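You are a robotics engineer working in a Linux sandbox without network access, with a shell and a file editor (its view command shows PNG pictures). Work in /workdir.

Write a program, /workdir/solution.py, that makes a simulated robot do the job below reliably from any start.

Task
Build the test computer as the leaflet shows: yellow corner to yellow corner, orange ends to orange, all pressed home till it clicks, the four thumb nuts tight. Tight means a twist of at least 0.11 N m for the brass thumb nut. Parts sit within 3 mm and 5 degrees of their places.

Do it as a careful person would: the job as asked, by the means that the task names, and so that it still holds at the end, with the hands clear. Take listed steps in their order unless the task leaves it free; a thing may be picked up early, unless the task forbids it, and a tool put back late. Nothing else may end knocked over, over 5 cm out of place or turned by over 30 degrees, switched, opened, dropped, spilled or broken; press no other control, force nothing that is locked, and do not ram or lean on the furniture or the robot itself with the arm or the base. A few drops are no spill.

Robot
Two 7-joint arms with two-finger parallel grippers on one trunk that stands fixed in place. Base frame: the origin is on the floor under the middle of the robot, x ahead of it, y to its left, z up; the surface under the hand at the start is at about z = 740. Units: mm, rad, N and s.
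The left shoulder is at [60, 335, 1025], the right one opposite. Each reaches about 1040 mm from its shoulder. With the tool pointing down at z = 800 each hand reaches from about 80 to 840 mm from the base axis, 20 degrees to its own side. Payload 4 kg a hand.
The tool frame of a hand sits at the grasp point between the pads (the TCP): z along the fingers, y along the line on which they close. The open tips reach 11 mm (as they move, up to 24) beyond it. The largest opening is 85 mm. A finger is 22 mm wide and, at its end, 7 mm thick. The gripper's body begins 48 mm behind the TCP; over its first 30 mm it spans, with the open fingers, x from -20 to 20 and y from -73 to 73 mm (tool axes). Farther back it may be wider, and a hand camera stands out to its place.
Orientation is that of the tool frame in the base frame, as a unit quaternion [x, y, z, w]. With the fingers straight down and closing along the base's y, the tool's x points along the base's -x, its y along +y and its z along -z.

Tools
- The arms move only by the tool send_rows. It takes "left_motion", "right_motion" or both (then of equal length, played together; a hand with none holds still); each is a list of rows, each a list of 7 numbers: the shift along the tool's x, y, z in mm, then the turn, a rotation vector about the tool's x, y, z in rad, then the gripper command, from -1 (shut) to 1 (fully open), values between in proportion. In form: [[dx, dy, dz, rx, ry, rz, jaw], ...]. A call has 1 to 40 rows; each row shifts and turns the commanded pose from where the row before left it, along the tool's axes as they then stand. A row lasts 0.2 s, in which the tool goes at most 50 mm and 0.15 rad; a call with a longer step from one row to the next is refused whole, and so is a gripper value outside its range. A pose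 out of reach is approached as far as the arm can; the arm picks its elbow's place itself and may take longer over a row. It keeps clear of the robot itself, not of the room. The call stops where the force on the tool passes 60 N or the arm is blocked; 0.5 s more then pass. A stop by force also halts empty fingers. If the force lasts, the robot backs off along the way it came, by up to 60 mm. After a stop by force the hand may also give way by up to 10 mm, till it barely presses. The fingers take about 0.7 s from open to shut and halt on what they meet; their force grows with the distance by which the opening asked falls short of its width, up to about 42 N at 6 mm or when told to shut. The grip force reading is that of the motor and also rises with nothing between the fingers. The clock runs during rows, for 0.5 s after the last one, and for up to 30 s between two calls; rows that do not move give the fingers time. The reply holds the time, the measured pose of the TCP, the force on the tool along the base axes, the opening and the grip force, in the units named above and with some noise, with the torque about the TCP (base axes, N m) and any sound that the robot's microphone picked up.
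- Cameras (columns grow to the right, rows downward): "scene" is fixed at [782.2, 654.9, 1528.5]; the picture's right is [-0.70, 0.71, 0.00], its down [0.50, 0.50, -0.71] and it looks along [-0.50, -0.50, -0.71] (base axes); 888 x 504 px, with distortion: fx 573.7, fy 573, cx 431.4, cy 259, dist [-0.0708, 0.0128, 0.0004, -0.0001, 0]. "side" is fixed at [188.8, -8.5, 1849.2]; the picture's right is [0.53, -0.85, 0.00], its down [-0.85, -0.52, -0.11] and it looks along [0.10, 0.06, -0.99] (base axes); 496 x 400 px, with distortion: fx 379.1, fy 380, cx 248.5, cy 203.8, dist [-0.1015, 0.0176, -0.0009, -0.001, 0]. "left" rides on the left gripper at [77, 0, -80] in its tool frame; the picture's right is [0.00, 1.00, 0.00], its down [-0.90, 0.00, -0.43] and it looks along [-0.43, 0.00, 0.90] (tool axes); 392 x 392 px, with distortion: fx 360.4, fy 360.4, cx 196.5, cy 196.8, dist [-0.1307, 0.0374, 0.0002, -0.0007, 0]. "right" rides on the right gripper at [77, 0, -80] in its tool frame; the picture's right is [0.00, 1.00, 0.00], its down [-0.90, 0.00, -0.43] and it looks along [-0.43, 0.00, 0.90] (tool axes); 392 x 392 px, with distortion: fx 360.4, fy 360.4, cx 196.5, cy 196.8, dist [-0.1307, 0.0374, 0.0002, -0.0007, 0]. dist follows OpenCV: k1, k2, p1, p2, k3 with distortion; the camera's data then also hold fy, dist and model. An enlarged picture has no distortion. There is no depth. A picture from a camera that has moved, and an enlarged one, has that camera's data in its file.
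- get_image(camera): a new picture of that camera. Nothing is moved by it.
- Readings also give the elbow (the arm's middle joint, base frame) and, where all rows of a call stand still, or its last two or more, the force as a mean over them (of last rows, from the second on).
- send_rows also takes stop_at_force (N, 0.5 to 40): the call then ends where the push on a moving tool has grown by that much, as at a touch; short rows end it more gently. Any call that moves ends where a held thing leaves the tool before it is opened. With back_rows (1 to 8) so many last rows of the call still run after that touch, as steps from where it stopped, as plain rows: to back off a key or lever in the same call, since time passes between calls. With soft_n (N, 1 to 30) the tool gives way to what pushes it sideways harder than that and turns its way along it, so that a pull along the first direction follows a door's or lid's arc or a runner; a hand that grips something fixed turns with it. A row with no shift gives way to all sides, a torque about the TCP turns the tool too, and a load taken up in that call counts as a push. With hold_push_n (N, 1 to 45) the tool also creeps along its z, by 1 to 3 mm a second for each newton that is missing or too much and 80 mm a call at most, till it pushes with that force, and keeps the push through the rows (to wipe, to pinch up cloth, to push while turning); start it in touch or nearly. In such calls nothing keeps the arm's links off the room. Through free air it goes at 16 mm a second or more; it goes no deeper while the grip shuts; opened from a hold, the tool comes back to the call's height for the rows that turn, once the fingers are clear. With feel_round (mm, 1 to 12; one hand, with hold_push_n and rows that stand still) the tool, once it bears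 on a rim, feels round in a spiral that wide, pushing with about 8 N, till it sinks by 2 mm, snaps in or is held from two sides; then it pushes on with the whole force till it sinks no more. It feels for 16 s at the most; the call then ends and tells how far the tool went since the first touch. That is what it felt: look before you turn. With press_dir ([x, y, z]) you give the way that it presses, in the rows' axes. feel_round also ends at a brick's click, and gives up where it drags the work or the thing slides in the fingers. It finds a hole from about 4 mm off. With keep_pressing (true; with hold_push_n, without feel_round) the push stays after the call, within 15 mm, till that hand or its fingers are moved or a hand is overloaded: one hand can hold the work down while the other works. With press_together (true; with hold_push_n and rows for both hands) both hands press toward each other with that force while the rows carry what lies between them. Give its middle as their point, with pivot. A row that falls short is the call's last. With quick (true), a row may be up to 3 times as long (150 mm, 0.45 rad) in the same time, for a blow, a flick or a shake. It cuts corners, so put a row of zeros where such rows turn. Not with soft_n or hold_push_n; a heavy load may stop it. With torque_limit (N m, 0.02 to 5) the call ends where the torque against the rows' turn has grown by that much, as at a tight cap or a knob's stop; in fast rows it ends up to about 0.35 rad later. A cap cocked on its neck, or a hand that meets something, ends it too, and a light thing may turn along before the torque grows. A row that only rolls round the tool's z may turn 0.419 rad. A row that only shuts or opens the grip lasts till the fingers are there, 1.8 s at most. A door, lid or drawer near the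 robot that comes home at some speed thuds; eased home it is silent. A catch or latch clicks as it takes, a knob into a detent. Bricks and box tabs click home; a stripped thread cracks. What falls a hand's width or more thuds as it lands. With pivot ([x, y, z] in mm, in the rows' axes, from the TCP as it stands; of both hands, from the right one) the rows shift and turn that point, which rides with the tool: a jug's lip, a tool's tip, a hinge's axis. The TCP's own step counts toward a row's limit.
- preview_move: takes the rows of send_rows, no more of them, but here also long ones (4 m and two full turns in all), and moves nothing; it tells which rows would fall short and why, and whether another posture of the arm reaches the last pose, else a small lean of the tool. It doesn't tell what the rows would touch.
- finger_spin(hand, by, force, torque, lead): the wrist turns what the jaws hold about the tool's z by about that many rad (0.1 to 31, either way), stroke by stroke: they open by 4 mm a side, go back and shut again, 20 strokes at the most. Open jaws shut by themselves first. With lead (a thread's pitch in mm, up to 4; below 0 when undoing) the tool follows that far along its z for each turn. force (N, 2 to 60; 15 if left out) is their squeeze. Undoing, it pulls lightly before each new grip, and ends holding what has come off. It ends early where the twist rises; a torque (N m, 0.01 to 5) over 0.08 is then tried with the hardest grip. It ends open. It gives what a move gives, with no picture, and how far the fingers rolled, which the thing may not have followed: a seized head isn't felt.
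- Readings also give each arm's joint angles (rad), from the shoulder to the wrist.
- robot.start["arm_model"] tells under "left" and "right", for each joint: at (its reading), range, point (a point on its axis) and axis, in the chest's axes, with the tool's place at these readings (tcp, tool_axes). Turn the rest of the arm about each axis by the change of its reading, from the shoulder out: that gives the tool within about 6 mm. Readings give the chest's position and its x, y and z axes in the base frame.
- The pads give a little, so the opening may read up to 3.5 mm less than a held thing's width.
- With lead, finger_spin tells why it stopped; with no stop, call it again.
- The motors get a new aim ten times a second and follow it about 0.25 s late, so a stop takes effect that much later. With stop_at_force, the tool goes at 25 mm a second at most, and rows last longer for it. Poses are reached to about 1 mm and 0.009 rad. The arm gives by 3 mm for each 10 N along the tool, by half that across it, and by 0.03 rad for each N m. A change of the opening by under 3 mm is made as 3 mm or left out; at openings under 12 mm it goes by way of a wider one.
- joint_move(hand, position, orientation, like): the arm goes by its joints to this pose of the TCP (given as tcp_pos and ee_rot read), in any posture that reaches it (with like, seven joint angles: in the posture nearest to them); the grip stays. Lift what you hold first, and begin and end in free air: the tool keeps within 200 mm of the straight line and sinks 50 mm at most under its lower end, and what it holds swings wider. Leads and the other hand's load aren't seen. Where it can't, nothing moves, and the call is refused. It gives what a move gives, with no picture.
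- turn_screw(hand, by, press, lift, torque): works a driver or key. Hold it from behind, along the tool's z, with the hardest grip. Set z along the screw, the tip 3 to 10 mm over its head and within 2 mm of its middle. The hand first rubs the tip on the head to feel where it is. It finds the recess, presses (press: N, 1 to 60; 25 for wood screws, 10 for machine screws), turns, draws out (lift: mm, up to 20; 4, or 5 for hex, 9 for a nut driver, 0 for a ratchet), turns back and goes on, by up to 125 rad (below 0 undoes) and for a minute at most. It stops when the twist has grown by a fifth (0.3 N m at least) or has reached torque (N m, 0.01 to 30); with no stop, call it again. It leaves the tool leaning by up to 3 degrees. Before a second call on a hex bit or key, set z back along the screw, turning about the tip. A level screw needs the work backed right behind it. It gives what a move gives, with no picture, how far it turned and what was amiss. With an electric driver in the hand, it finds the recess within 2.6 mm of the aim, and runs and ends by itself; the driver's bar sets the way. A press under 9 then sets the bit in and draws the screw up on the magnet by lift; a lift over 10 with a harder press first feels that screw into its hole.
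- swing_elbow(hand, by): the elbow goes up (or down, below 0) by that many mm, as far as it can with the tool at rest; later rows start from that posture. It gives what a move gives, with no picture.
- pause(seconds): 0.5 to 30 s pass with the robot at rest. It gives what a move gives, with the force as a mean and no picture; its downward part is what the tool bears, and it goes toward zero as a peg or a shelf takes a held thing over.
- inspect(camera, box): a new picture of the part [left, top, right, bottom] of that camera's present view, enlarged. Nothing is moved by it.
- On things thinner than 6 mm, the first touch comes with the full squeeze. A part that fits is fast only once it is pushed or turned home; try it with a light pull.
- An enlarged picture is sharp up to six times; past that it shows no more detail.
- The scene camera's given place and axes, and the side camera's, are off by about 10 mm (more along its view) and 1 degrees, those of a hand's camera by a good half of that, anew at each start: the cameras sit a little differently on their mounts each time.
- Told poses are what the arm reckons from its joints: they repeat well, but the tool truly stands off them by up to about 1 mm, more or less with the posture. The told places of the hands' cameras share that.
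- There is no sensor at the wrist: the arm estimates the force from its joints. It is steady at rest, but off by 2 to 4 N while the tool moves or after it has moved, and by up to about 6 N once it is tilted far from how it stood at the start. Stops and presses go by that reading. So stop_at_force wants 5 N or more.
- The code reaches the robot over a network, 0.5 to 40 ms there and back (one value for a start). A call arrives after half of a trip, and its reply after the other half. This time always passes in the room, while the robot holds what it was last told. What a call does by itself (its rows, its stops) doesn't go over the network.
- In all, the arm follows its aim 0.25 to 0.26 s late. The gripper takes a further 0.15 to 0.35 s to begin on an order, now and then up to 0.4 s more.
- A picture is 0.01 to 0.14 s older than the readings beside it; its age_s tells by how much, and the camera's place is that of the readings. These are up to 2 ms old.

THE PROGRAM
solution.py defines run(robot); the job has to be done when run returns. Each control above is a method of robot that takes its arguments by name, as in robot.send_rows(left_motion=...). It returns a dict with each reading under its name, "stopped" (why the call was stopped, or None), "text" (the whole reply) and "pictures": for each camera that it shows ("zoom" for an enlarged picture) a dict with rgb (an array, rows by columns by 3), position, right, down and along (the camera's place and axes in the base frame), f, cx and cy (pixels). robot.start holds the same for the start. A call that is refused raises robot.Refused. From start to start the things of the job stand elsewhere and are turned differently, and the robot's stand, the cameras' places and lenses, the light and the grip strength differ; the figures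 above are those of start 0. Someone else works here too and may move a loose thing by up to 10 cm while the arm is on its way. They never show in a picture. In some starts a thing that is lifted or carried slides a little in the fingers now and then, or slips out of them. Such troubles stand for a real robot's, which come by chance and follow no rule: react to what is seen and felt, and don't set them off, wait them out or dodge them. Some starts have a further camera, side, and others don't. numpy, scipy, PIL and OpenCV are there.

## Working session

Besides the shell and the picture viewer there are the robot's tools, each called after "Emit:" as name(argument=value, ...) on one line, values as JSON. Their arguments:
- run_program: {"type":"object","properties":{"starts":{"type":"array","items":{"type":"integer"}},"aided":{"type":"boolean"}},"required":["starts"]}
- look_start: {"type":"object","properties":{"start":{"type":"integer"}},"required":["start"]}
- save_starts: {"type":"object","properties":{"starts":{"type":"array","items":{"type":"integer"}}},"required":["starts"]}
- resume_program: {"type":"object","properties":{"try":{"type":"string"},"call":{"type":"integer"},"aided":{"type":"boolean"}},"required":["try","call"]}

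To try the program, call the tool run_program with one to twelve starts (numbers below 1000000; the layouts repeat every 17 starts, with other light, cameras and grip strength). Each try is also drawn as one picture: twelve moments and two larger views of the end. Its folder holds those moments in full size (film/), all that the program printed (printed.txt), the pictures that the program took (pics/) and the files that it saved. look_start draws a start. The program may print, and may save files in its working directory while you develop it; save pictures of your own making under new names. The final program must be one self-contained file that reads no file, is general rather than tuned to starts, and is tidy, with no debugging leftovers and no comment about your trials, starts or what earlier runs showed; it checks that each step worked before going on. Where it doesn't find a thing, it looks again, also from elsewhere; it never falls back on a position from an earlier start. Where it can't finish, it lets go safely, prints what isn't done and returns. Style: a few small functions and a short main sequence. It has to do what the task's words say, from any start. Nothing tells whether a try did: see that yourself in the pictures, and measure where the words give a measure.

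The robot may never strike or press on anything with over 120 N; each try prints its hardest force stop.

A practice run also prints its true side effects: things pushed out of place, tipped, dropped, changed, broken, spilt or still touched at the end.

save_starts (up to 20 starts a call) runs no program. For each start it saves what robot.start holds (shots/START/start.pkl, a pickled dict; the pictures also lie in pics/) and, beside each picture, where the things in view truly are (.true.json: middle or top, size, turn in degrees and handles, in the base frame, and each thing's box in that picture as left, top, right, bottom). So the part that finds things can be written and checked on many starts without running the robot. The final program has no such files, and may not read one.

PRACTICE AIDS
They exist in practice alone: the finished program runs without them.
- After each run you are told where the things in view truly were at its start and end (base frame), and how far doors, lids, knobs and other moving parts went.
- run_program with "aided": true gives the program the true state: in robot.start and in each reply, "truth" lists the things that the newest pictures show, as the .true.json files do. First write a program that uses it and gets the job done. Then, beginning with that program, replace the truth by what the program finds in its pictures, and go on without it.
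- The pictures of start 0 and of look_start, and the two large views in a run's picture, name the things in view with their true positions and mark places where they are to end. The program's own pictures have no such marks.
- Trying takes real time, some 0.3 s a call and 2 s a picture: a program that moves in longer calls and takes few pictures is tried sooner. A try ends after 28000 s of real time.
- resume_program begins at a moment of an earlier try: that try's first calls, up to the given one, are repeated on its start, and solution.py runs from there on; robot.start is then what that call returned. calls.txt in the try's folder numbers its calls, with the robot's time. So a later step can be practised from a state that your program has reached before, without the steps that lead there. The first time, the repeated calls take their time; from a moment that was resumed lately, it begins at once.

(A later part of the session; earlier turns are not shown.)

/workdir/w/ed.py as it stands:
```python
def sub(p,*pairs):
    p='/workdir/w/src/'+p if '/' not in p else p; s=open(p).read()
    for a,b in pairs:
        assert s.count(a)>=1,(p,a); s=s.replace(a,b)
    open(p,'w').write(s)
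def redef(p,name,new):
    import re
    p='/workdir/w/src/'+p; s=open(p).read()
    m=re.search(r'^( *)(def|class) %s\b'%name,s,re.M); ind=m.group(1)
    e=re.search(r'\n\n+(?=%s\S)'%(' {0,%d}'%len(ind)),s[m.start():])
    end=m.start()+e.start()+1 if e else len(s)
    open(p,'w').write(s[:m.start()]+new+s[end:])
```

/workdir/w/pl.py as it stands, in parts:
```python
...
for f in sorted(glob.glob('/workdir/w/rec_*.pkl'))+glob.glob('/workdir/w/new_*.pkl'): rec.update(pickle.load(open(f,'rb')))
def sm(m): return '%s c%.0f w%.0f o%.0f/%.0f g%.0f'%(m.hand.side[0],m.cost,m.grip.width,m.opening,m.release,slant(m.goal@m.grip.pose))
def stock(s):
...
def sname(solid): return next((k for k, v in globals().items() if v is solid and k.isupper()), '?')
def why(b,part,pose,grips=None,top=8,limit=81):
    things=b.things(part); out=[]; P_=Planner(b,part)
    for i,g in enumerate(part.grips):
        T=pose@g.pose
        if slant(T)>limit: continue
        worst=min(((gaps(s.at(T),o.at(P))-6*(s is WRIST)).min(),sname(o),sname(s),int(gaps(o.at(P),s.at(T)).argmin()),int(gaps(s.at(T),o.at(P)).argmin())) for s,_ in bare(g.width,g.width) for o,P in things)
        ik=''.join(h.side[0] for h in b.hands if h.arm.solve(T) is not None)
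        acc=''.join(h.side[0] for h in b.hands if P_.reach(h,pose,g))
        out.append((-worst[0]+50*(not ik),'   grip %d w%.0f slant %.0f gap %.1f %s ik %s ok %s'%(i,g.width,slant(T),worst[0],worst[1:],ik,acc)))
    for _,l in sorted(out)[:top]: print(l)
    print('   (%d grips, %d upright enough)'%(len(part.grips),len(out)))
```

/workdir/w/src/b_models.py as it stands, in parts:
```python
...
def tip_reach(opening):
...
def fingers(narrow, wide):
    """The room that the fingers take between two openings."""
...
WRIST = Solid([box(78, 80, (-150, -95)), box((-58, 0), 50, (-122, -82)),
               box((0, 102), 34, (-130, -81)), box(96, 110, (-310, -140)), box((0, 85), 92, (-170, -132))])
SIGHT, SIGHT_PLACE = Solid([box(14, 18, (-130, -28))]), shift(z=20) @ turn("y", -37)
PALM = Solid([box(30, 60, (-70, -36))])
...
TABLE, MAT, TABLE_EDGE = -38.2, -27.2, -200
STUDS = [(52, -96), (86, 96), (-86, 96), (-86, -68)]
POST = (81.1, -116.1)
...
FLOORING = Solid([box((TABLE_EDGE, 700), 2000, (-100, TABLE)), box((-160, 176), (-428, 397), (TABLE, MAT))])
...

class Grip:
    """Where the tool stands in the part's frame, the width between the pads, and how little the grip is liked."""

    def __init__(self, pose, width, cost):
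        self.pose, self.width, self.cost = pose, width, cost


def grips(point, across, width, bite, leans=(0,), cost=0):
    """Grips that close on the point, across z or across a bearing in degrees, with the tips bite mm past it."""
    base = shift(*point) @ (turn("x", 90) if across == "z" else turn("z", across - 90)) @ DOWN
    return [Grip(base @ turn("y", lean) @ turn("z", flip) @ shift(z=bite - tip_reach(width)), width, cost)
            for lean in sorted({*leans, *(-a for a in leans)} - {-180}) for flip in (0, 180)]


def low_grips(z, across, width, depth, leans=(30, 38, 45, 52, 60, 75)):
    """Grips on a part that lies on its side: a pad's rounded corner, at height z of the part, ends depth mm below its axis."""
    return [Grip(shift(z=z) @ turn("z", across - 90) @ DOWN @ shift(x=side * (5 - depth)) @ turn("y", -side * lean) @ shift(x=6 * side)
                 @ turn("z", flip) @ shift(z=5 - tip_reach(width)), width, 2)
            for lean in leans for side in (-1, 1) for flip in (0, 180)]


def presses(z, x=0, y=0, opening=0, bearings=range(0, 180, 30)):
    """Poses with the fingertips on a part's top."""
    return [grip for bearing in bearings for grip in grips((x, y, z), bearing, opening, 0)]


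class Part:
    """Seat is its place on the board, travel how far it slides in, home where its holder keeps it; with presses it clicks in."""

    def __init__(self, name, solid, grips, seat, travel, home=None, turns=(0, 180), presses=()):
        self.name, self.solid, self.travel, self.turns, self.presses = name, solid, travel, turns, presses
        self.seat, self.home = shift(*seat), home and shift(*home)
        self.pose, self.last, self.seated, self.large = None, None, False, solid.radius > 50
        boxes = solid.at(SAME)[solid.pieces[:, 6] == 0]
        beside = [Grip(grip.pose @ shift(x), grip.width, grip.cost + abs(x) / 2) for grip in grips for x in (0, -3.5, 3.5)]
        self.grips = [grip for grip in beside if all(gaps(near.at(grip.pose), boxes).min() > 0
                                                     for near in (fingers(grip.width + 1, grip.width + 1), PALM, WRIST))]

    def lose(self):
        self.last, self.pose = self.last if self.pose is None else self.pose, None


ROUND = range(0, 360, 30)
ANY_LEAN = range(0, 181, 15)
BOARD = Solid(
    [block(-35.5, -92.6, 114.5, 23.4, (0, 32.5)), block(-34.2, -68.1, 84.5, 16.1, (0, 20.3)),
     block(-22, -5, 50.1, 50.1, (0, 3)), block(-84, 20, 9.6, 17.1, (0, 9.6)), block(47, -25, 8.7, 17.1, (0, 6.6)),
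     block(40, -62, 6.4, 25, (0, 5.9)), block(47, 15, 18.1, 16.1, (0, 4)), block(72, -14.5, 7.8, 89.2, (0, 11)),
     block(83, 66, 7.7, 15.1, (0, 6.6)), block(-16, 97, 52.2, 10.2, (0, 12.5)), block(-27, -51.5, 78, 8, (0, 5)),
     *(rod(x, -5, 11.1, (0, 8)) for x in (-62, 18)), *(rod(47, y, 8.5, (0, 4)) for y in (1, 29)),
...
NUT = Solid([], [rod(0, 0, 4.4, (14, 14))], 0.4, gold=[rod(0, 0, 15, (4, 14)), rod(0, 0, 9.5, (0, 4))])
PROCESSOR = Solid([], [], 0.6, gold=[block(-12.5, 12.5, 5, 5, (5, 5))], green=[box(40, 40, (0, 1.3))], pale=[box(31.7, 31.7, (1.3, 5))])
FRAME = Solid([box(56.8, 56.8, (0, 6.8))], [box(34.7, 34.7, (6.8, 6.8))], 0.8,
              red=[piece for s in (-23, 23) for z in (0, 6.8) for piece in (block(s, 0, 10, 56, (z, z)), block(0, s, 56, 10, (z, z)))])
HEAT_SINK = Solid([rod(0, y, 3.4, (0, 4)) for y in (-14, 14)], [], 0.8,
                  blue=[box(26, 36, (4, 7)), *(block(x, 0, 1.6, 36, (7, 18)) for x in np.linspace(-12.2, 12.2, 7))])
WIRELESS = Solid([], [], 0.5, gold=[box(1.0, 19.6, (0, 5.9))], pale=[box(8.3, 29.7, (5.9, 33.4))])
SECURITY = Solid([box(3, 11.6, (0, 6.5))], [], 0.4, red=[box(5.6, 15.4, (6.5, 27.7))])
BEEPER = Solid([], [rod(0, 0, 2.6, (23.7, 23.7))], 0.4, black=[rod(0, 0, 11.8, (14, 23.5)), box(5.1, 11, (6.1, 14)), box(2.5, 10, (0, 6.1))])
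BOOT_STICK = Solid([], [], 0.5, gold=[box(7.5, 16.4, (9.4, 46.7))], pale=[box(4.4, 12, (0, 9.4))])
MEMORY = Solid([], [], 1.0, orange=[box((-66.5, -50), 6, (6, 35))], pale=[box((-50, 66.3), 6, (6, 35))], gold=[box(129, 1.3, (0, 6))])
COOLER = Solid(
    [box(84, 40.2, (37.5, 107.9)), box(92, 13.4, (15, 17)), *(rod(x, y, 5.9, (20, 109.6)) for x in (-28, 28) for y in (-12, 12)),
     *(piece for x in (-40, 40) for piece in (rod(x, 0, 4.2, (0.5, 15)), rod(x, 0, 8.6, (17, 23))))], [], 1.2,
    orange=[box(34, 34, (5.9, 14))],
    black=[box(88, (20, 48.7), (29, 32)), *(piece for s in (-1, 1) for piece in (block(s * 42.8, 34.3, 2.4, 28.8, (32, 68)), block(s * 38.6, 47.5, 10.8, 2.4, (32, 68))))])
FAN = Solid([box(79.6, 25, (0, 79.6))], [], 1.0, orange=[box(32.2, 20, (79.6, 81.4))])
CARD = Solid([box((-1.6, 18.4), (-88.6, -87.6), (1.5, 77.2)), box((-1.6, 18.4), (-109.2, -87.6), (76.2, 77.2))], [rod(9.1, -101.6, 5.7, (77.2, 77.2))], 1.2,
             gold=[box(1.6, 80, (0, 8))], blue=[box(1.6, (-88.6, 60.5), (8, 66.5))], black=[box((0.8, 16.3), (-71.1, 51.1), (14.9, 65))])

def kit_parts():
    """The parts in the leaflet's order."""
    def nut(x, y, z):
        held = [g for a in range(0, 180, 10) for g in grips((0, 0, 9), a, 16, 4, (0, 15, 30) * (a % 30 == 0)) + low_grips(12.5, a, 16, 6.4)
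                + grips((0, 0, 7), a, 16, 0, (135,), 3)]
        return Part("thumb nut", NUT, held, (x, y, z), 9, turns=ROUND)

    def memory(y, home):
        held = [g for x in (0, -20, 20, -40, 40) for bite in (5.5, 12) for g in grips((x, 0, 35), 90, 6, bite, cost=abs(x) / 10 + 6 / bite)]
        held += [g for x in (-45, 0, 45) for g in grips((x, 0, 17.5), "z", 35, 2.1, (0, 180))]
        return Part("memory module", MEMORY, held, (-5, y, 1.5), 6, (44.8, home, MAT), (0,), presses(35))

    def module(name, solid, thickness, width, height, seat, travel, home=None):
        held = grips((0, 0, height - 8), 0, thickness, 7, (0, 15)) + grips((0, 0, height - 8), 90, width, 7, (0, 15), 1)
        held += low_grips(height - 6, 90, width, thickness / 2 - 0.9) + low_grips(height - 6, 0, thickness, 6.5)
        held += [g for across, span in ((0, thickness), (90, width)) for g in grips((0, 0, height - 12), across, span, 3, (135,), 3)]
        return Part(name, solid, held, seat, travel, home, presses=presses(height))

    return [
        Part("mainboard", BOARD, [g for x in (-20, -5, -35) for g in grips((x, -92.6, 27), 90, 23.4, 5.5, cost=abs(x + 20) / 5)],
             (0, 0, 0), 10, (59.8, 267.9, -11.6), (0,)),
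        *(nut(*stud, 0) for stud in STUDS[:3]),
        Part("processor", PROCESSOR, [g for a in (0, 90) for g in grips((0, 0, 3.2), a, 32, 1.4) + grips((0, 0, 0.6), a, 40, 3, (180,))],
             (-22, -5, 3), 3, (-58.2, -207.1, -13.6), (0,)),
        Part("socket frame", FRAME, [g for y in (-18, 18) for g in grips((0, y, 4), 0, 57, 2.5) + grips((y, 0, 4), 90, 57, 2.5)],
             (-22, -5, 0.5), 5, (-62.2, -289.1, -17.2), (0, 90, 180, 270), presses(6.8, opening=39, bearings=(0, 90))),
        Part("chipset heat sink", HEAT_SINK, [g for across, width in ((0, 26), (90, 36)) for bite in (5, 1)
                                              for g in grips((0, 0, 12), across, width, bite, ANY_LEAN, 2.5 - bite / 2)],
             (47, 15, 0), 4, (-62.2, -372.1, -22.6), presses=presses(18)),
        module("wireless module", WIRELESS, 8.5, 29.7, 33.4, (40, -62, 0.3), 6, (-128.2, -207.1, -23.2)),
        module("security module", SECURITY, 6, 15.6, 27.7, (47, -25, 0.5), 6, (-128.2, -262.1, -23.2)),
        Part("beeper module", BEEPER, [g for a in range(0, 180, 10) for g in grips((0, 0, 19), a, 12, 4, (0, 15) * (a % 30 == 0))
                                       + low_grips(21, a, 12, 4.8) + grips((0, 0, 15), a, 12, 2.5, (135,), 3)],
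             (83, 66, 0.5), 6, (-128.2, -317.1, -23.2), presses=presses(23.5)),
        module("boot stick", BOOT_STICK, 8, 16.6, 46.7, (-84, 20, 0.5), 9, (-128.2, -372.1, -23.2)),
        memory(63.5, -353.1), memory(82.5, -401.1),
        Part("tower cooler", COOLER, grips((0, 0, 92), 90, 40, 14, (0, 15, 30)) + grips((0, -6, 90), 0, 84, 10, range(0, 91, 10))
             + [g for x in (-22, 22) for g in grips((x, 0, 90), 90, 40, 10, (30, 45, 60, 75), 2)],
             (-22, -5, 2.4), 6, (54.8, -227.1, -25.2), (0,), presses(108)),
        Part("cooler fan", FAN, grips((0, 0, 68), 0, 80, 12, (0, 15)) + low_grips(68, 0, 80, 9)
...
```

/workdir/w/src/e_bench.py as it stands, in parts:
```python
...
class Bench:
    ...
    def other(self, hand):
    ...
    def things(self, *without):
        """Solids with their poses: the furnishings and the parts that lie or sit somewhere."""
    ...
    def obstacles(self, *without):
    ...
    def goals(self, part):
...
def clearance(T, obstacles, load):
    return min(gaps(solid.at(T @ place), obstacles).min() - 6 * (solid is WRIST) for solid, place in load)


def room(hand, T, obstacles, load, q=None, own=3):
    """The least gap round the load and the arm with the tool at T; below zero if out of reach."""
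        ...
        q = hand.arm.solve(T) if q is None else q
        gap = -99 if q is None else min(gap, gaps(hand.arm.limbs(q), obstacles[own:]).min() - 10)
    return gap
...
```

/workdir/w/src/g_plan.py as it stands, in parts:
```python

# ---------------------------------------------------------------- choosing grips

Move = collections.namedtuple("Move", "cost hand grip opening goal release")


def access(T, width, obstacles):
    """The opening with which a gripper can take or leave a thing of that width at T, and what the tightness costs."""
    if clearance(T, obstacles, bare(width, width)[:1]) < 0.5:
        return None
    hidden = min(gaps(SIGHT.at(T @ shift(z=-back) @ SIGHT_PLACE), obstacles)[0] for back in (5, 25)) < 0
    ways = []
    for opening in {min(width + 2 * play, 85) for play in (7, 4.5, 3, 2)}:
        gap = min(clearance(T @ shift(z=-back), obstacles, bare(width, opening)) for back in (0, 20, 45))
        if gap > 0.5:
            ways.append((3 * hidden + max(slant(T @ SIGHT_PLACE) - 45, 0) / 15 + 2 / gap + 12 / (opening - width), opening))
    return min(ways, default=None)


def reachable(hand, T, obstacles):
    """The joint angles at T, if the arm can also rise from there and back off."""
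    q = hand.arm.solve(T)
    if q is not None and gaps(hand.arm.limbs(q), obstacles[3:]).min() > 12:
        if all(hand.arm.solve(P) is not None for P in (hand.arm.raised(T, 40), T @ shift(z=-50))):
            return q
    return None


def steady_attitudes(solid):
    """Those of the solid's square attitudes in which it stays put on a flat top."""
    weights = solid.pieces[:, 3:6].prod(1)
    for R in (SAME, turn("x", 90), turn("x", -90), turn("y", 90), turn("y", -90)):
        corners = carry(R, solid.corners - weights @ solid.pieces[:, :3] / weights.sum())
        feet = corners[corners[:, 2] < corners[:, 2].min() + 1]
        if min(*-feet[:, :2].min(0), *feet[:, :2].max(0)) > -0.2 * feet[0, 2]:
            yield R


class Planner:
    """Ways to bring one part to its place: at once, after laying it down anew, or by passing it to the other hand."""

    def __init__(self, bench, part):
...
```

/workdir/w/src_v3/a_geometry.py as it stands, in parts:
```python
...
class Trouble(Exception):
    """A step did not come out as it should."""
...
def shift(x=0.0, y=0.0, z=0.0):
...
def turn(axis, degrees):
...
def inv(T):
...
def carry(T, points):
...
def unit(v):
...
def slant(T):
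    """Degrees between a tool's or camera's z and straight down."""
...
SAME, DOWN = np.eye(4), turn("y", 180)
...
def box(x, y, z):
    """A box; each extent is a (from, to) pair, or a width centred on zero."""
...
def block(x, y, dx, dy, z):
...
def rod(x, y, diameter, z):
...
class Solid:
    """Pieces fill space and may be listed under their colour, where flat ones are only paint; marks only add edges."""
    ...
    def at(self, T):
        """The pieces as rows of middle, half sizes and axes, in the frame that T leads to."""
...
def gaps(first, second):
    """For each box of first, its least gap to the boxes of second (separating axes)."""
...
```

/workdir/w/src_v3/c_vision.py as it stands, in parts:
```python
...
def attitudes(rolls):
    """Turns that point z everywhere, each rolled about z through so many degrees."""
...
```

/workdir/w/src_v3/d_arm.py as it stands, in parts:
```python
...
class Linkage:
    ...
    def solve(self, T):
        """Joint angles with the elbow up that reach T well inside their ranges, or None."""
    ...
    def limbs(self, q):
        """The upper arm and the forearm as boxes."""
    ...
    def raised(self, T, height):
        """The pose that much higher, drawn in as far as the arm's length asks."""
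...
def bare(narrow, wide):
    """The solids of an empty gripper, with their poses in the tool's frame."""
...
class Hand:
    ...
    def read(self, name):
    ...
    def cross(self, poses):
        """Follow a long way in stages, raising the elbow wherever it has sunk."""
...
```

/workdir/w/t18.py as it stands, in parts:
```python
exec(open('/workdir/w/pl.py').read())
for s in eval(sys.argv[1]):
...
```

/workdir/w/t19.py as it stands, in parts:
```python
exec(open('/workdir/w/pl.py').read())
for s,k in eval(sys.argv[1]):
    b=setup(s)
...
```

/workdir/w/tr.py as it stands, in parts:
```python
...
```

```bash
cd /workdir; cp -r w/src w/src_v4; cat > /tmp/e1.py <<'EOF'
exec(open('/workdir/w/ed.py').read())
redef('a_geometry.py','gaps','''def gaps(first, second, moves=np.zeros((1, 3))):
    """The least gap, up to 40 mm, between two sets of boxes, for each shift of the first set (separating axes)."""
    between = second[None, :, :3] - first[:, None, :3] - moves.mean(0)
    moves = moves - moves.mean(0)
    size = np.linalg.norm(first[:, 3:6], axis=1)[:, None] + np.linalg.norm(second[:, 3:6], axis=1)
    i, j = np.nonzero(np.linalg.norm(between, axis=2) - size < 40 + np.abs(moves).max())
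    A, B = first[i, 6:].reshape(-1, 3, 3), second[j, 6:].reshape(-1, 3, 3)
    axes = unit(np.concatenate([A, B, np.cross(A[:, :, None], B[:, None] + 1e-5).reshape(-1, 9, 3)], axis=1))
    spans = np.abs(axes @ A.transpose(0, 2, 1)) @ first[i, 3:6, None] + np.abs(axes @ B.transpose(0, 2, 1)) @ second[j, 3:6, None]
    along, sway = axes @ between[i, j, :, None], np.abs(axes) @ np.abs(moves).max(0)[:, None]
    near = (np.abs(along) - spans - sway).max(axis=(1, 2), initial=-np.inf) <= (np.abs(along) - spans + sway).max(axis=1).min(initial=40)
    return (np.abs(along[near] - axes[near] @ moves.T) - spans[near]).max(axis=1).min(axis=0, initial=40)
''')
s=open('/workdir/w/src/b_models.py').read()
a=s.index('class Grip:'); b=s.index('ROUND = range')
s=s[:a]+'''class Grip:
    """A bearing of the tool to a pair of faces, in the part's frame, with the width between them and how little it is liked."""

    def __init__(self, solid, pose, width, face, cost=0):
        self.solid, self.pose, self.width, self.face, self.cost = solid, pose, width, face, cost

    @functools.cached_property
    def shifts(self):
        """The shifts along the faces that give the pads a fair hold, and what each costs."""
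        points, area = self.face
        (x, _, z), tip = carry(inv(self.pose), points).T, tip_reach(self.width)
        depths = z.min() - tip + np.linspace(2, min(np.ptp(z) + 8, 32), 24)
        moves = np.array(list(itertools.product(np.linspace(-1, 1, 13) * (x.max() + 7), [0], depths)))
        outward = np.hypot(np.maximum(np.abs(x - moves[:, :1]) - 6, 0), np.maximum(z - moves[:, 2:] - tip + 5, 0))
        hold = np.clip((4.3 - outward) / 2.3, 1e-6, 1)
        costs = 40 / (area * hold.mean(1)) + np.hypot(hold @ x, hold @ z) / hold.sum(1) / 8
        gripper = np.vstack([solid.at(self.pose) for solid in (fingers(self.width + 1, self.width + 10), PALM, WRIST)])
        own = self.solid.at(SAME)[self.solid.pieces[:, 6] == 0]
        fair = (area * hold.mean(1) > 14) & (gaps(gripper, own, moves @ self.pose[:3, :3].T) > 0.4)
        return moves[fair], costs[fair]


def grips(solid, piece, across, cost=0):
    """Grips all round a piece of the solid that close across z or across a bearing in degrees."""
    base = shift(*piece[:3]) @ (turn("x", 90) if across == "z" else turn("z", across - 90)) @ DOWN
    half = piece[3:6] * (0, 1, 1) if piece[6] else np.abs(piece[3:6] @ base[:3, :3])
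    grid = np.array(list(itertools.product(np.linspace(-0.93, 0.93, 14), [0], np.linspace(-0.93, 0.93, 14))))
    face = carry(base, grid * half), np.maximum(2 * half[::2], 4).prod()
    return [Grip(solid, base @ turn("y", lean) @ turn("z", flip), round(2 * half[1], 1), face, cost) for lean in range(0, 360, 10) for flip in (0, 180)]


def presses(z, opening=0, step=30):
    """Tool poses with the fingertips on a part's top, each with its opening."""
    return [(shift(z=z + tip_reach(opening)) @ turn("z", bearing) @ DOWN, opening) for bearing in range(0, 360, step)]


class Part:
    """Seat is its place on the board, travel how far it slides in, home where its holder keeps it; with presses it clicks in."""

    def __init__(self, name, solid, holds, seat, travel, home=None, turns=(0, 180), presses=()):
        self.name, self.solid, self.travel, self.turns, self.presses = name, solid, travel, turns, presses
        self.seat, self.home = shift(*seat), home and shift(*home)
        self.pose, self.last, self.seated, self.large = None, None, False, solid.radius > 50
        self.grips = [grip for hold in holds for grip in grips(solid, *hold)]

    def lose(self):
        self.last, self.pose = self.last if self.pose is None else self.pose, None


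'''+s[b:]
s=s.replace("ANY_LEAN = range(0, 181, 15)\n","")
a=s.index('def kit_parts')
s=s[:a]+'''def kit_parts():
    """The parts in the leaflet's order, each with the pieces by which it may be held and the ways across them."""
    def nut(x, y, z):
        holds = [(rod(0, 0, 16, (4, 14)), a) for a in range(0, 180, 15)] + [(box(6.6, 6.6, (0, 14)), "z")]
        return Part("thumb nut", NUT, holds, (x, y, z), 9, turns=ROUND)

    def memory(y, home):
        holds = [(box(110, 6, (20, 35)), 90), *((block(x, 0, 30, 1.3, (0, 35)), "z") for x in (-45, 0, 45))]
        return Part("memory module", MEMORY, holds, (-5, y, 1.5), 6, (44.8, home, MAT), (0,), presses(35))

    def module(name, solid, seat, travel, home):
        plug, body = sorted(solid.pieces, key=lambda piece: piece[2])
        top = body[2] + body[5]
        upper = box(*2 * body[3:5], (top - 18, top))
        return Part(name, solid, [(upper, 0), (upper, 90, 1), (box(*2 * plug[3:5], (0, top)), "z", 1)], seat, travel, home, presses=presses(top))

    fins, rim = box(84, 40.2, (74, 107.9)), box(79.6, 25, (56, 79.6))
    return [
        Part("mainboard", BOARD, [(block(-20, -92.6, 30, 23.4, (19, 32.5)), 90)], (0, 0, 0), 10, (59.8, 267.9, -11.6), (0,)),
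        *(nut(*stud, 0) for stud in STUDS[:3]),
        Part("processor", PROCESSOR, [(piece, a, cost) for piece, cost in zip(PROCESSOR.pieces, (4, 0)) for a in (0, 90)],
             (-22, -5, 3), 3, (-58.2, -207.1, -13.6), (0,)),
        Part("socket frame", FRAME, [(FRAME.pieces[0], a) for a in (0, 90)], (-22, -5, 0.5), 5, (-62.2, -289.1, -17.2),
             (0, 90, 180, 270), presses(6.8, 39, 90)),
        Part("chipset heat sink", HEAT_SINK, [(box(26, 36, (4, 18)), a, cost) for a, cost in ((0, 0), (90, 0.5), ("z", 2))],
             (47, 15, 0), 4, (-62.2, -372.1, -22.6), presses=presses(18)),
        module("wireless module", WIRELESS, (40, -62, 0.3), 6, (-128.2, -207.1, -23.2)),
        module("security module", SECURITY, (47, -25, 0.5), 6, (-128.2, -262.1, -23.2)),
        Part("beeper module", BEEPER, [(BEEPER.pieces[0], a) for a in range(0, 180, 15)] + [(box(2.5, 10, (0, 23.5)), "z", 1)]
             + [(BEEPER.pieces[1], a, 2) for a in (0, 90)], (83, 66, 0.5), 6, (-128.2, -317.1, -23.2), presses=presses(23.5)),
        module("boot stick", BOOT_STICK, (-84, 20, 0.5), 9, (-128.2, -372.1, -23.2)),
        memory(63.5, -353.1), memory(82.5, -401.1),
        Part("tower cooler", COOLER, [(fins, 90), (fins, 0)], (-22, -5, 2.4), 6, (54.8, -227.1, -25.2), (0,), presses(108)),
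        Part("cooler fan", FAN, [(rim, 0), (rim, 90)], (-22, 28.3, 33.8), 37, (54.8, -295.1, MAT), presses=presses(81.4)),
        Part("video card", CARD, [(box((-0.8, 16.3), (-65, 35), (45, 65)), 0), *((block(0, y, 1.6, 24, (0, 66.5)), "z") for y in (-28, 28)),
                                  *((block(10, y, 12, 30, (14.9, 65)), "z") for y in (-55, 35))],
             (72, -14.5, 2), 9, (147.5, -274.2, MAT), (0,), presses(66.5)),
        nut(*POST, 79.3)]
'''
open('/workdir/w/src/b_models.py','w').write(s)

open('/workdir/w/src/g_plan.py','w').write('''

# ---------------------------------------------------------------- choosing grips

Move = collections.namedtuple("Move", "cost hand grip place opening goal release")


def access(T, moves, width, obstacles):
    """For each shift of the tool from T: what the tightness round a thing of that width costs, and the best opening."""
    def gap(solid, place=SAME):
        return gaps(solid.at(T @ place), obstacles, moves @ T[:3, :3].T)

    behind = np.minimum(gap(WRIST), gap(WRIST, shift(z=-45))) - 6
    openings = np.minimum(width + np.array([14, 9, 5]), 85)
    spare = np.array([np.minimum(behind, gap(fingers(width, opening))) if behind.max() > 0.5 else behind for opening in openings])
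    costs = np.where(spare > 0.5, 2 / np.maximum(spare, 0.5) + 12 / (openings - width)[:, None], np.inf)
    hidden = gap(SIGHT, shift(z=-15) @ SIGHT_PLACE) < 0
    return costs.min(0) + 3 * hidden + max(slant(T @ SIGHT_PLACE) - 45, 0) / 15, openings[costs.argmin(0)]


def reachable(hand, T, obstacles):
    """The joint angles at T, if the arm can also rise from there and back off."""
    q = hand.arm.solve(T)
    if q is not None and gaps(hand.arm.limbs(q), obstacles[3:]) > 12:
        if all(hand.arm.solve(P) is not None for P in (hand.arm.raised(T, 40), T @ shift(z=-50))):
            return q
    return None


def steady_attitudes(solid):
    """Those of the solid's square attitudes in which it stays put on a flat top."""
    weights = solid.pieces[:, 3:6].prod(1)
    for R in (SAME, turn("x", 90), turn("x", -90), turn("y", 90), turn("y", -90)):
        corners = carry(R, solid.corners - weights @ solid.pieces[:, :3] / weights.sum())
        feet = corners[corners[:, 2] < corners[:, 2].min() + 1]
        if min(*-feet[:, :2].min(0), *feet[:, :2].max(0)) > -0.2 * feet[0, 2]:
            yield R


class Planner:
    """Ways to bring one part to its place: at once, after laying it down anew, or by passing it to the other hand."""

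    def __init__(self, bench, part, extra=()):
        self.bench, self.part, self.obstacles, self.known = bench, part, np.vstack([bench.obstacles(part), *extra]), {}

    def access(self, pose, grip):
        key = grip, pose.tobytes()
        if key not in self.known:
            self.known[key] = access(pose @ grip.pose, grip.shifts[0], grip.width, self.obstacles)
        return self.known[key]

    def moves(self, start, goals, care=20):
        """Moves with one grip from start to one of the goals, the less leaning ones first."""
        options = [(grip.cost + (lean / 40) ** 2 + (slant(goal @ grip.pose) / care) ** 2, grip, goal)
                   for grip in self.part.grips if (lean := slant(start @ grip.pose)) < 66 for goal in goals if slant(goal @ grip.pose) < 81]
        for cost, grip, goal in sorted(options, key=lambda option: option[0]):
            if not len(grip.shifts[0]) or np.isinf(self.access(start, grip)[0]).all():
                continue
            (taking, openings), (leaving, releases) = self.access(start, grip), self.access(goal, grip)
            costs = cost + grip.shifts[1] + taking + leaving
            k = costs.argmin()
            place = grip.pose @ shift(*grip.shifts[0][k])
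            for hand in self.bench.hands if np.isfinite(costs[k]) else ():
                postures = [reachable(hand, pose @ place, self.obstacles) for pose in (start, goal)]
                if all(q is not None for q in postures):
                    swing = np.abs(np.diff([hand.read("joint angles"), *postures], axis=0)).max(1).sum()
                    yield Move(costs[k] + swing / 6, hand, grip, place, openings[k], goal, releases[k])

    def best(self, start, goals, care=20):
        return cheapest(self.moves(start, goals, care), 24)

    def rests(self, like):
        """Poses on free parts of the mat, steady or in the attitude of the given pose."""
        solid, frame = self.part.solid, self.bench.frame
        clutter = np.vstack([other.at(T) for other, T in self.bench.things(self.part) if other is not FLOORING])
        spots = np.array(list(itertools.product(range(-120, 140, 20), range(-380, 380, 20), [MAT]))) @ frame[:3, :3].T
        free = gaps(Solid([box(2 * solid.radius + 30, 2 * solid.radius + 30, (0, 60))]).at(frame), clutter, spots)
        while free.max() > 0:
            spot = spots[free.argmax()]
            free[np.linalg.norm(spots - spot, axis=1) < 120] = 0
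            for R, yaw in itertools.product([shift(*-like[:3, 3]) @ like, *steady_attitudes(solid)], range(0, 360, 45)):
                T = turn("z", yaw) @ R @ shift(*-solid.middle)
                yield shift(*frame[:3, 3] + spot) @ shift(z=0.5 - carry(T, solid.corners)[:, 2].min()) @ T

    def detours(self, start, depth):
        """First moves of ways that lay the part down depth times; each has the cost of the whole way."""
        for rest in self.rests(start):
            first = cheapest(self.moves(start, [rest], 40), 6)
            then = first and cheapest(self.detours(rest, depth - 1) if depth > 1 else self.moves(rest, self.bench.goals(self.part)), 2)
            if then:
                yield first._replace(cost=first.cost + then.cost)

    def meeting(self, *moves):
        """A pose of the part in which both hands reach their grips with their arms clear of each other; or None."""
        poses = shift(450, 0, 1000) @ attitudes(360)[::5] @ shift(*-self.part.solid.middle)
        strain = sum((((poses @ move.place @ shift(z=-310))[:, :3, 3] - move.hand.arm.shoulder - (330, 0, 150)) ** 2).sum(1) for move in moves)
        for pose in poses[np.argsort(strain)[:100]]:
            if all(room(move.hand, pose @ move.place, self.obstacles, bare(0, 85)) > 15 for move in moves):
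                postures = [reachable(move.hand, pose @ move.place, self.obstacles) for move in moves]
                if all(q is not None for q in postures) and gaps(*(move.hand.arm.limbs(q) for move, q in zip(moves, postures))) > 30:
                    return pose
        return None

    def handovers(self, start):
        """Moves of one hand to a meeting, each with the move of the other hand from there."""
        for first in itertools.islice(self.moves(start, [start], 90), 40):
            release = min(first.grip.width + 12, 85)
            giver = [solid.at(first.place @ shift(z=-back)) for solid, _ in bare(first.grip.width, release) for back in (0, 25, 50)]
            seconds = []
            for goal in self.bench.goals(self.part):
                seconds += itertools.islice(self.moves(goal, [goal], beside=np.vstack(giver)), 8)
            for second in sorted(seconds, key=lambda move: move.cost):
                meeting = None if first.hand is second.hand else self.meeting(first, second)
                if meeting is not None:
                    yield first._replace(cost=first.cost + second.cost, goal=meeting, release=release), second
                    break
''')
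EOF
echo
```

```text
(no output)
```

```bash
cd /workdir; python3 /tmp/e1.py; cat > /tmp/e2.py <<'EOF'
exec(open('/workdir/w/ed.py').read())
s=open('/workdir/w/src/g_plan.py').read()
s=s[:s.index('class Planner')]+'''def cheapest(options, count):
    return min(itertools.islice(options, count), key=lambda option: option.cost, default=None)


class Planner:
    """Ways to bring one part to its place: at once, after laying it down anew, or by passing it to the other hand."""

    def __init__(self, bench, part, *extra):
        self.bench, self.part, self.goals = bench, part, bench.goals(part)
        self.obstacles, self.known = np.vstack([bench.obstacles(part), *extra]), {}

    def access(self, pose, grip):
        key = grip, pose.tobytes()
        if key not in self.known:
            self.known[key] = access(pose @ grip.pose, grip.shifts[0], grip.width, self.obstacles)
        return self.known[key]

    def moves(self, start, goals, care=20):
        """Moves with one grip from start to one of the goals, the less leaning ones first."""
        options = [(grip.cost + (lean / 40) ** 2 + (slant(goal @ grip.pose) / care) ** 2, grip, goal)
                   for grip in self.part.grips if (lean := slant(start @ grip.pose)) < 66 for goal in goals if slant(goal @ grip.pose) < 71]
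        for cost, grip, goal in sorted(options, key=lambda option: option[0]):
            if not len(grip.shifts[0]) or np.isinf(self.access(start, grip)[0]).all():
                continue
            (taking, openings), (leaving, releases) = self.access(start, grip), self.access(goal, grip)
            costs = cost + grip.shifts[1] + taking + leaving
            k = costs.argmin()
            place = grip.pose @ shift(*grip.shifts[0][k])
            for hand in self.bench.hands if np.isfinite(costs[k]) else ():
                postures = [reachable(hand, pose @ place, self.obstacles) for pose in (start, goal)]
                if all(q is not None for q in postures):
                    swing = np.abs(np.diff([hand.read("joint angles"), *postures], axis=0)).max(1).sum()
                    yield Move(costs[k] + swing / 6, hand, grip, place, openings[k], goal, releases[k])

    def rests(self, like):
        """Poses on free parts of the mat, steady or in the attitude of the given pose."""
        solid, frame = self.part.solid, self.bench.frame
        clutter = np.vstack([other.at(T) for other, T in self.bench.things(self.part) if other is not FLOORING])
        spots = np.array(list(itertools.product(range(-120, 140, 20), range(-380, 380, 20), [MAT]))) @ frame[:3, :3].T
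        free = gaps(Solid([box(2 * solid.radius + 20, 2 * solid.radius + 20, (0, 60))]).at(frame), clutter, spots)
        free += 40 * (free > 0) - np.linalg.norm(frame[:3, 3] + spots - like[:3, 3], axis=1) / 20
        while free.max() > 0:
            spot = spots[free.argmax()]
            free[np.linalg.norm(spots - spot, axis=1) < 130] = 0
            for yaw, R in itertools.product(range(0, 360, 45), [shift(*-like[:3, 3]) @ like, *steady_attitudes(solid)]):
                T = turn("z", yaw) @ R @ shift(*-solid.middle)
                yield shift(*frame[:3, 3] + spot) @ shift(z=0.5 - carry(T, solid.corners)[:, 2].min()) @ T

    def lay_downs(self, start):
        return filter(None, (cheapest(self.moves(start, [rest], 40), 4) for rest in self.rests(start)))

    def meeting(self, *moves):
        """A pose of the part in which both hands reach their grips with their arms clear of each other; or None."""
        poses = shift(450, 0, 1000) @ attitudes(360)[::5] @ shift(*-self.part.solid.middle)
        strain = sum((((poses @ move.place @ shift(z=-310))[:, :3, 3] - move.hand.arm.shoulder - (330, 0, 150)) ** 2).sum(1) for move in moves)
        for pose in poses[np.argsort(strain)[:100]]:
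            if all(clearance(pose @ move.place, self.obstacles, bare(0, 85)) > 15 for move in moves):
                postures = [reachable(move.hand, pose @ move.place, self.obstacles) for move in moves]
                if all(q is not None for q in postures) and gaps(*(move.hand.arm.limbs(q) for move, q in zip(moves, postures))) > 30:
                    return pose
        return None

    def directly(self, start):
        return (Way(move.cost, [move], True) for move in self.moves(start, self.goals))

    def by_regrip(self, start):
        for first in self.lay_downs(start):
            if then := cheapest(self.directly(first.goal), 4):
                yield Way(first.cost + then.cost, [first], False)

    def by_handover(self, start):
        for first, goal in itertools.product(itertools.islice(self.moves(start, [start], 90), 40), self.goals[:2]):
            release = min(first.grip.width + 12, 85)
            giver = np.vstack([solid.at(goal @ first.place @ shift(z=-back)) for solid, _ in bare(first.grip.width, release) for back in (0, 25, 50)])
            giver[:, 3:6] += 2.5
            second = cheapest((move for move in Planner(self.bench, self.part, giver).moves(goal, [goal]) if move.hand is not first.hand), 4)
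            meeting = second and self.meeting(first, second)
            if meeting is not None:
                yield Way(first.cost + second.cost, [first._replace(goal=meeting, release=release), second], True)

    def by_trial(self, start):
        return (Way(move.cost + 60 - 10 * move.goal[2, 2], [move], False) for move in self.lay_downs(start))

    def plan(self):
        """The moves to make next, and whether they end over the part's place."""
        ways = []
        for options, count, enough in ((self.directly, 24, 26), (self.by_regrip, 12, 45), (self.by_handover, 6, 80), (self.by_trial, 24, np.inf)):
            ways += itertools.islice(options(self.part.pose), count)
            if ways and cheapest(ways, None).cost < enough:
                return cheapest(ways, None)[1:]
        raise Trouble(f"no way was found to get hold of the {self.part.name}")
'''
s=s.replace('''opening goal release")
''','''opening goal release")
Way = collections.namedtuple("Way", "cost moves ready")
''')
open('/workdir/w/src/g_plan.py','w').write(s)
sub('e_bench.py',('gaps(solid.at(T @ place), obstacles).min() - 6','gaps(solid.at(T @ place), obstacles)[0] - 6'),('obstacles[own:]).min() - 10','obstacles[own:])[0] - 10'))
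sub('/workdir/w/pl.py',('m.goal@m.grip.pose','m.goal@m.place'))
EOF
python3 /tmp/e2.py; time python3 w/t18.py '(0,)'
```

```text
== 0
   0 mainboard 0s [tilt 0 sl0 l c3 w23 o37/37 g0]
   1 thumb nut 0s [tilt 1 sl1 r c5 w16 o25/30 g0]
   2 thumb nut 2s [tilt 1 sl9 l c5 w16 o30/30 g10]
   3 thumb nut 0s [tilt 0 sl0 l c4 w16 o30/30 g0]
   4 processor 0s [tilt 0 sl0 l c6 w32 o46/46 g0]
   5 socket fr 0s [tilt 0 sl0 l c7 w57 o71/71 g0]
   6 chipset h 1s [tilt 15 sl10 l c5 w36 o50/50 g10]
   7 wireless  3s [tilt 91 sl40 l c17 w33 o47/47 g50][tilt 90 sl40 l c15 w8 o22/22 g50]
   8 security  0s [tilt 0 sl0 l c3 w6 o20/20 g0]
   9 beeper mo 0s [tilt 91 sl41 l c18 w12 o26/26 g50]
  10 boot stic 0s [tilt 0 sl0 l c3 w8 o22/22 g0]
  11 memory mo 0s [tilt 1 sl1 l c3 w6 o20/20 g0]
  12 memory mo 0s [tilt 2 sl2 r c6 w6 o20/15 g0]
  13 tower coo 0s [tilt 0 sl0 r c2 w40 o54/54 g0]
  14 cooler fa 0s [tilt 0 sl0 r c6 w80 o85/85 g0]
  15 video car 0s [tilt 0 sl0 r c3 w17 o31/31 g0]
  16 thumb nut 3s [tilt 1 sl11 l c5 w16 o30/30 g10]
real	0m13.081s
user	0m13.042s
sys	0m0.160s
```

```bash
cd /workdir; (python3 w/t18.py '(1,2,3,4,5,6)' > /tmp/o1.txt 2>&1 &); python3 w/t18.py '(7,8,10,9,12,15,16)' > /tmp/o2.txt 2>&1; sleep 5; cat /tmp/o1.txt /tmp/o2.txt | grep -vE '^ +[0-9]+ .{9} [0-3]s \[tilt [0-9] sl[0-9]+ [lr] c[0-9] [^]]*\]$'
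```

```text
== 1
   7 wireless  4s [tilt 91 sl1 l c6 w30 o44/42 g44 > r c5 w8 o22/22 g0]
   9 beeper mo 7s [tilt 125 sl37 r c12 w5 o19/19 g30][tilt 90 sl50 l c14 w12 o26/26 g40]
  13 tower coo 1s [tilt 36 sl37 r c4 w40 o54/54 g10]
  15 video car 1s [tilt 100 sl10 r c3 w66 o80/78 g51 > l c4 w17 o31/31 g0]
  16 thumb nut 6s [tilt 90 sl1 r c4 w16 o30/30 g1][tilt 90 sl61 r c13 w16 o30/30 g30]
== 2
   6 chipset h 1s [tilt 16 sl8 r c5 w36 o50/50 g10]
   7 wireless  5s [tilt 90 sl1 l c5 w30 o44/42 g44 > r c5 w8 o22/22 g0]
   9 beeper mo 5s [tilt 89 sl9 l c6 w24 o38/38 g9][tilt 89 sl60 r c14 w12 o26/26 g30]
  13 tower coo 0s [tilt 90 sl40 r c38 w84 o85/85 g50]
== 3
   1 thumb nut 6s [tilt 90 sl10 l c4 w16 o30/30 g10][tilt 90 sl61 r c16 w16 o30/21 g30]
   6 chipset h 0s [tilt 32 sl23 r c8 w26 o40/40 g10]
   7 wireless  2s [tilt 89 sl12 r c8 w33 o47/47 g50][tilt 90 sl50 l c13 w8 o22/22 g40]
   9 beeper mo 5s [tilt 89 sl2 l c7 w24 o38/38 g2][tilt 89 sl59 r c13 w12 o26/26 g30]
== 4
   6 chipset h 1s [tilt 21 sl21 l c6 w36 o50/50 g0]
   7 wireless  4s [tilt 90 sl0 l c7 w33 o47/45 g36 > r c6 w8 o22/22 g20]
   9 beeper mo 4s [tilt 90 sl10 l c7 w12 o21/26 g10][tilt 90 sl50 l c14 w12 o26/26 g40]
  15 video car 1s [tilt 84 sl7 r c3 w50 o64/62 g63 > l c4 w17 o31/31 g0]
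== 5
   3 thumb nut 5s [tilt 90 sl7 r c4 w16 o30/30 g7][tilt 90 sl51 r c15 w16 o30/30 g40]
   6 chipset h 0s [tilt 32 sl12 r c7 w36 o50/50 g20]
   7 wireless  3s [tilt 90 sl30 r c13 w33 o47/47 g60][tilt 90 sl60 l c11 w8 o22/22 g30]
   9 beeper mo 5s [tilt 90 sl1 l c6 w24 o38/38 g1][tilt 90 sl60 r c12 w12 o26/26 g30]
== 6
   3 thumb nut 6s [tilt 90 sl6 r c4 w16 o30/30 g6][tilt 90 sl60 r c12 w16 o30/30 g30]
   7 wireless  3s [tilt 93 sl25 r c11 w33 o47/47 g40][tilt 90 sl60 r c11 w8 o22/22 g30]
   9 beeper mo 7s [tilt 90 sl11 r c7 w12 o21/26 g11][tilt 90 sl61 r c13 w12 o26/26 g30]
== 7
   7 wireless  3s [tilt 71 sl12 l c5 w30 o44/44 g12][tilt 71 sl61 r c9 w30 o44/44 g10]
   9 beeper mo 128s [tilt 180 sl10 l c6 w12 o26/26 g10][tilt 180 sl40 r c11 w5 o19/19 g50][tilt 90 sl40 l c16 w12 o26/26 g50]
== 8
   3 thumb nut 2s  TROUBLE no way was found to get hold of the thumb nut
   7 wireless  5s [tilt 106 sl41 l c9 w33 o47/47 g30][tilt 90 sl60 r c10 w8 o22/22 g30]
   9 beeper mo 0s [tilt 89 sl59 l c13 w12 o26/26 g30]
== 10
   7 wireless  4s [tilt 90 sl23 r c10 w33 o47/47 g40][tilt 90 sl60 r c10 w8 o22/22 g30]
   9 beeper mo 5s [tilt 90 sl4 l c4 w12 o26/26 g4][tilt 90 sl60 r c13 w12 o26/26 g30]
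== 9
   6 chipset h 0s [tilt 24 sl24 r c6 w26 o40/40 g0]
   7 wireless  6s [tilt 113 sl22 r c8 w30 o44/42 g68 > l c12 w8 o22/22 g30]
   9 beeper mo 5s [tilt 90 sl4 r c6 w12 o21/26 g4][tilt 90 sl61 l c13 w12 o26/26 g30]
== 12
   6 chipset h 0s [tilt 25 sl16 r c7 w26 o40/40 g10]
   7 wireless  5s [tilt 111 sl39 r c13 w33 o38/47 g40][tilt 90 sl60 r c11 w8 o22/22 g30]
   9 beeper mo 74s [tilt 180 sl10 r c8 w5 o19/17 g73 > l c9 w12 o26/26 g30]
== 15
   6 chipset h 0s [tilt 39 sl19 r c9 w26 o40/40 g20]
   7 wireless  3s [tilt 79 sl46 l c8 w33 o47/47 g20][tilt 90 sl60 r c11 w8 o22/22 g30]
   9 beeper mo 6s [tilt 89 sl26 r c12 w24 o32/38 g26][tilt 89 sl50 l c14 w12 o26/26 g40]
  13 tower coo 0s [tilt 90 sl40 r c39 w84 o85/85 g50]
== 16
   1 thumb nut 4s [tilt 90 sl0 r c4 w16 o30/30 g0][tilt 90 sl60 r c13 w16 o30/30 g30]
   6 chipset h 0s [tilt 31 sl19 r c17 w36 o50/50 g50]
   7 wireless  4s [tilt 92 sl2 l c6 w30 o44/42 g58 > r c5 w8 o22/22 g0]
   9 beeper mo 6s [tilt 90 sl11 r c7 w12 o21/26 g0][tilt 90 sl60 r c12 w12 o26/26 g30]
```

```bash
cd /workdir; python3 - <<'EOF'
import re
s=open('/workdir/w/pl.py').read()
s=s[:s.index('def why(')]+'''def why(b,part,pose,grips=None,top=8,limit=81):
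    things=b.things(part); out=[]; P_=Planner(b,part)
    for i,g in enumerate(part.grips):
        T=pose@g.pose
        if slant(T)>limit or not len(g.shifts[0]): continue
        mv=g.shifts[0]@T[:3,:3].T
        G=[(gaps(s.at(T),o.at(P),mv)-6*(s is WRIST),sname(o) if o is not FLOORING else 'floor',sname(s)) for s,_ in bare(g.width,min(g.width+5,85)) for o,P in things]
        A=np.array([x[0] for x in G]); k=A.min(0).argmax(); j=A[:,k].argmin()
        ik=''.join(h.side[0] for h in b.hands if h.arm.solve(T) is not None)
        rk=''.join(h.side[0] for h in b.hands if reachable(h,T,P_.obstacles) is not None)
        out.append((-A[j,k]+50*(not ik),'   grip %d w%.0f slant %.0f gap %.1f %s ik %s reach %s cost %.1f'%(i,g.width,slant(T),A[j,k],G[j][1:],ik,rk,(P_.access(pose,g)[0]+g.shifts[1]).min())))
    for _,l in sorted(out)[:top]: print(l)
    print('   (%d grips, %d upright enough)'%(len(part.grips),len(out)))
'''
open('/workdir/w/pl.py','w').write(s)
EOF
N=8 python3 w/t19.py '[(8,3),(2,13)]'; grep -h "recognise thumb" runs/024_start25/log.txt; python3 w/sh.py recognise_NUT 6 024_start25
```

```text
== 8 thumb nut [ -2.25 407.35 -30.67] low -41.3 z axis [0.51 0.69 0.51]
   grip 418 w16 slant 35 gap -2.2 ('floor', '?') ik l reach l cost inf
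   grip 419 w16 slant 35 gap -2.2 ('floor', '?') ik l reach l cost inf
   grip 417 w16 slant 40 gap -2.6 ('floor', '?') ik l reach l cost inf
   grip 416 w16 slant 40 gap -2.6 ('floor', '?') ik l reach l cost inf
   grip 343 w16 slant 37 gap -3.1 ('FURNITURE', '?') ik lr reach lr cost inf
   grip 342 w16 slant 37 gap -3.1 ('FURNITURE', '?') ik lr reach lr cost inf
   grip 340 w16 slant 46 gap -3.2 ('FURNITURE', '?') ik lr reach lr cost inf
   grip 341 w16 slant 46 gap -3.2 ('FURNITURE', '?') ik lr reach lr cost inf
   (936 grips, 294 upright enough)
== 2 tower cooler [  45.95 -218.61    7.96] low -26.5 z axis [-0.08 -1.   -0.  ]
   grip 91 w84 slant 0 gap 31.8 ('FAN', '?') ik lr reach lr cost 12.8
   grip 90 w84 slant 0 gap 31.8 ('FAN', '?') ik lr reach lr cost 13.4
   grip 92 w84 slant 10 gap 31.5 ('CARD', '?') ik lr reach lr cost 13.0
   grip 94 w84 slant 20 gap 29.2 ('CARD', '?') ik lr reach lr cost 13.1
   grip 89 w84 slant 10 gap 29.2 ('FAN', '?') ik r reach r cost 13.2
   grip 88 w84 slant 10 gap 29.2 ('FAN', '?') ik r reach r cost 14.1
   grip 87 w84 slant 20 gap 25.4 ('FAN', '?') ik r reach r cost 13.7
   grip 86 w84 slant 20 gap 25.4 ('FAN', '?') ik r reach r cost 15.3
   (144 grips, 26 upright enough)
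[135 152 c22]   recognise thumb nut gold 130 [-159.  -93.] 3 views 0.19 [-151.7  -96.3  -30.9] tilt 57 mid [241.5 -81.9 751.3]
[157 181 c25]   recognise thumb nut gold 256 [177.  45.] 3 views 0.6 [177.3  37.1 -27.1] tilt 2 mid [575.7  54.1 758.3]
[172 197 c27]   recognise thumb nut gold 248 [-81. 397.] 3 views 0.64 [-72.4 389.7 -27.7] tilt 1 mid [327.  407.3 757.7]
[181 208 c32]   recognise thumb nut gold 175 [ -0. 410.] 3 views 0.47 [ -5.8 402.5 -34.2] tilt 60 mid [397.2 424.6 747.8]
[193 225 c33]   recognise thumb nut gold 245 [-82. 296.] 3 views 0.66 [-82.9 295.1 -27.7] tilt 1 mid [316.2 312.6 757.7]
15
```

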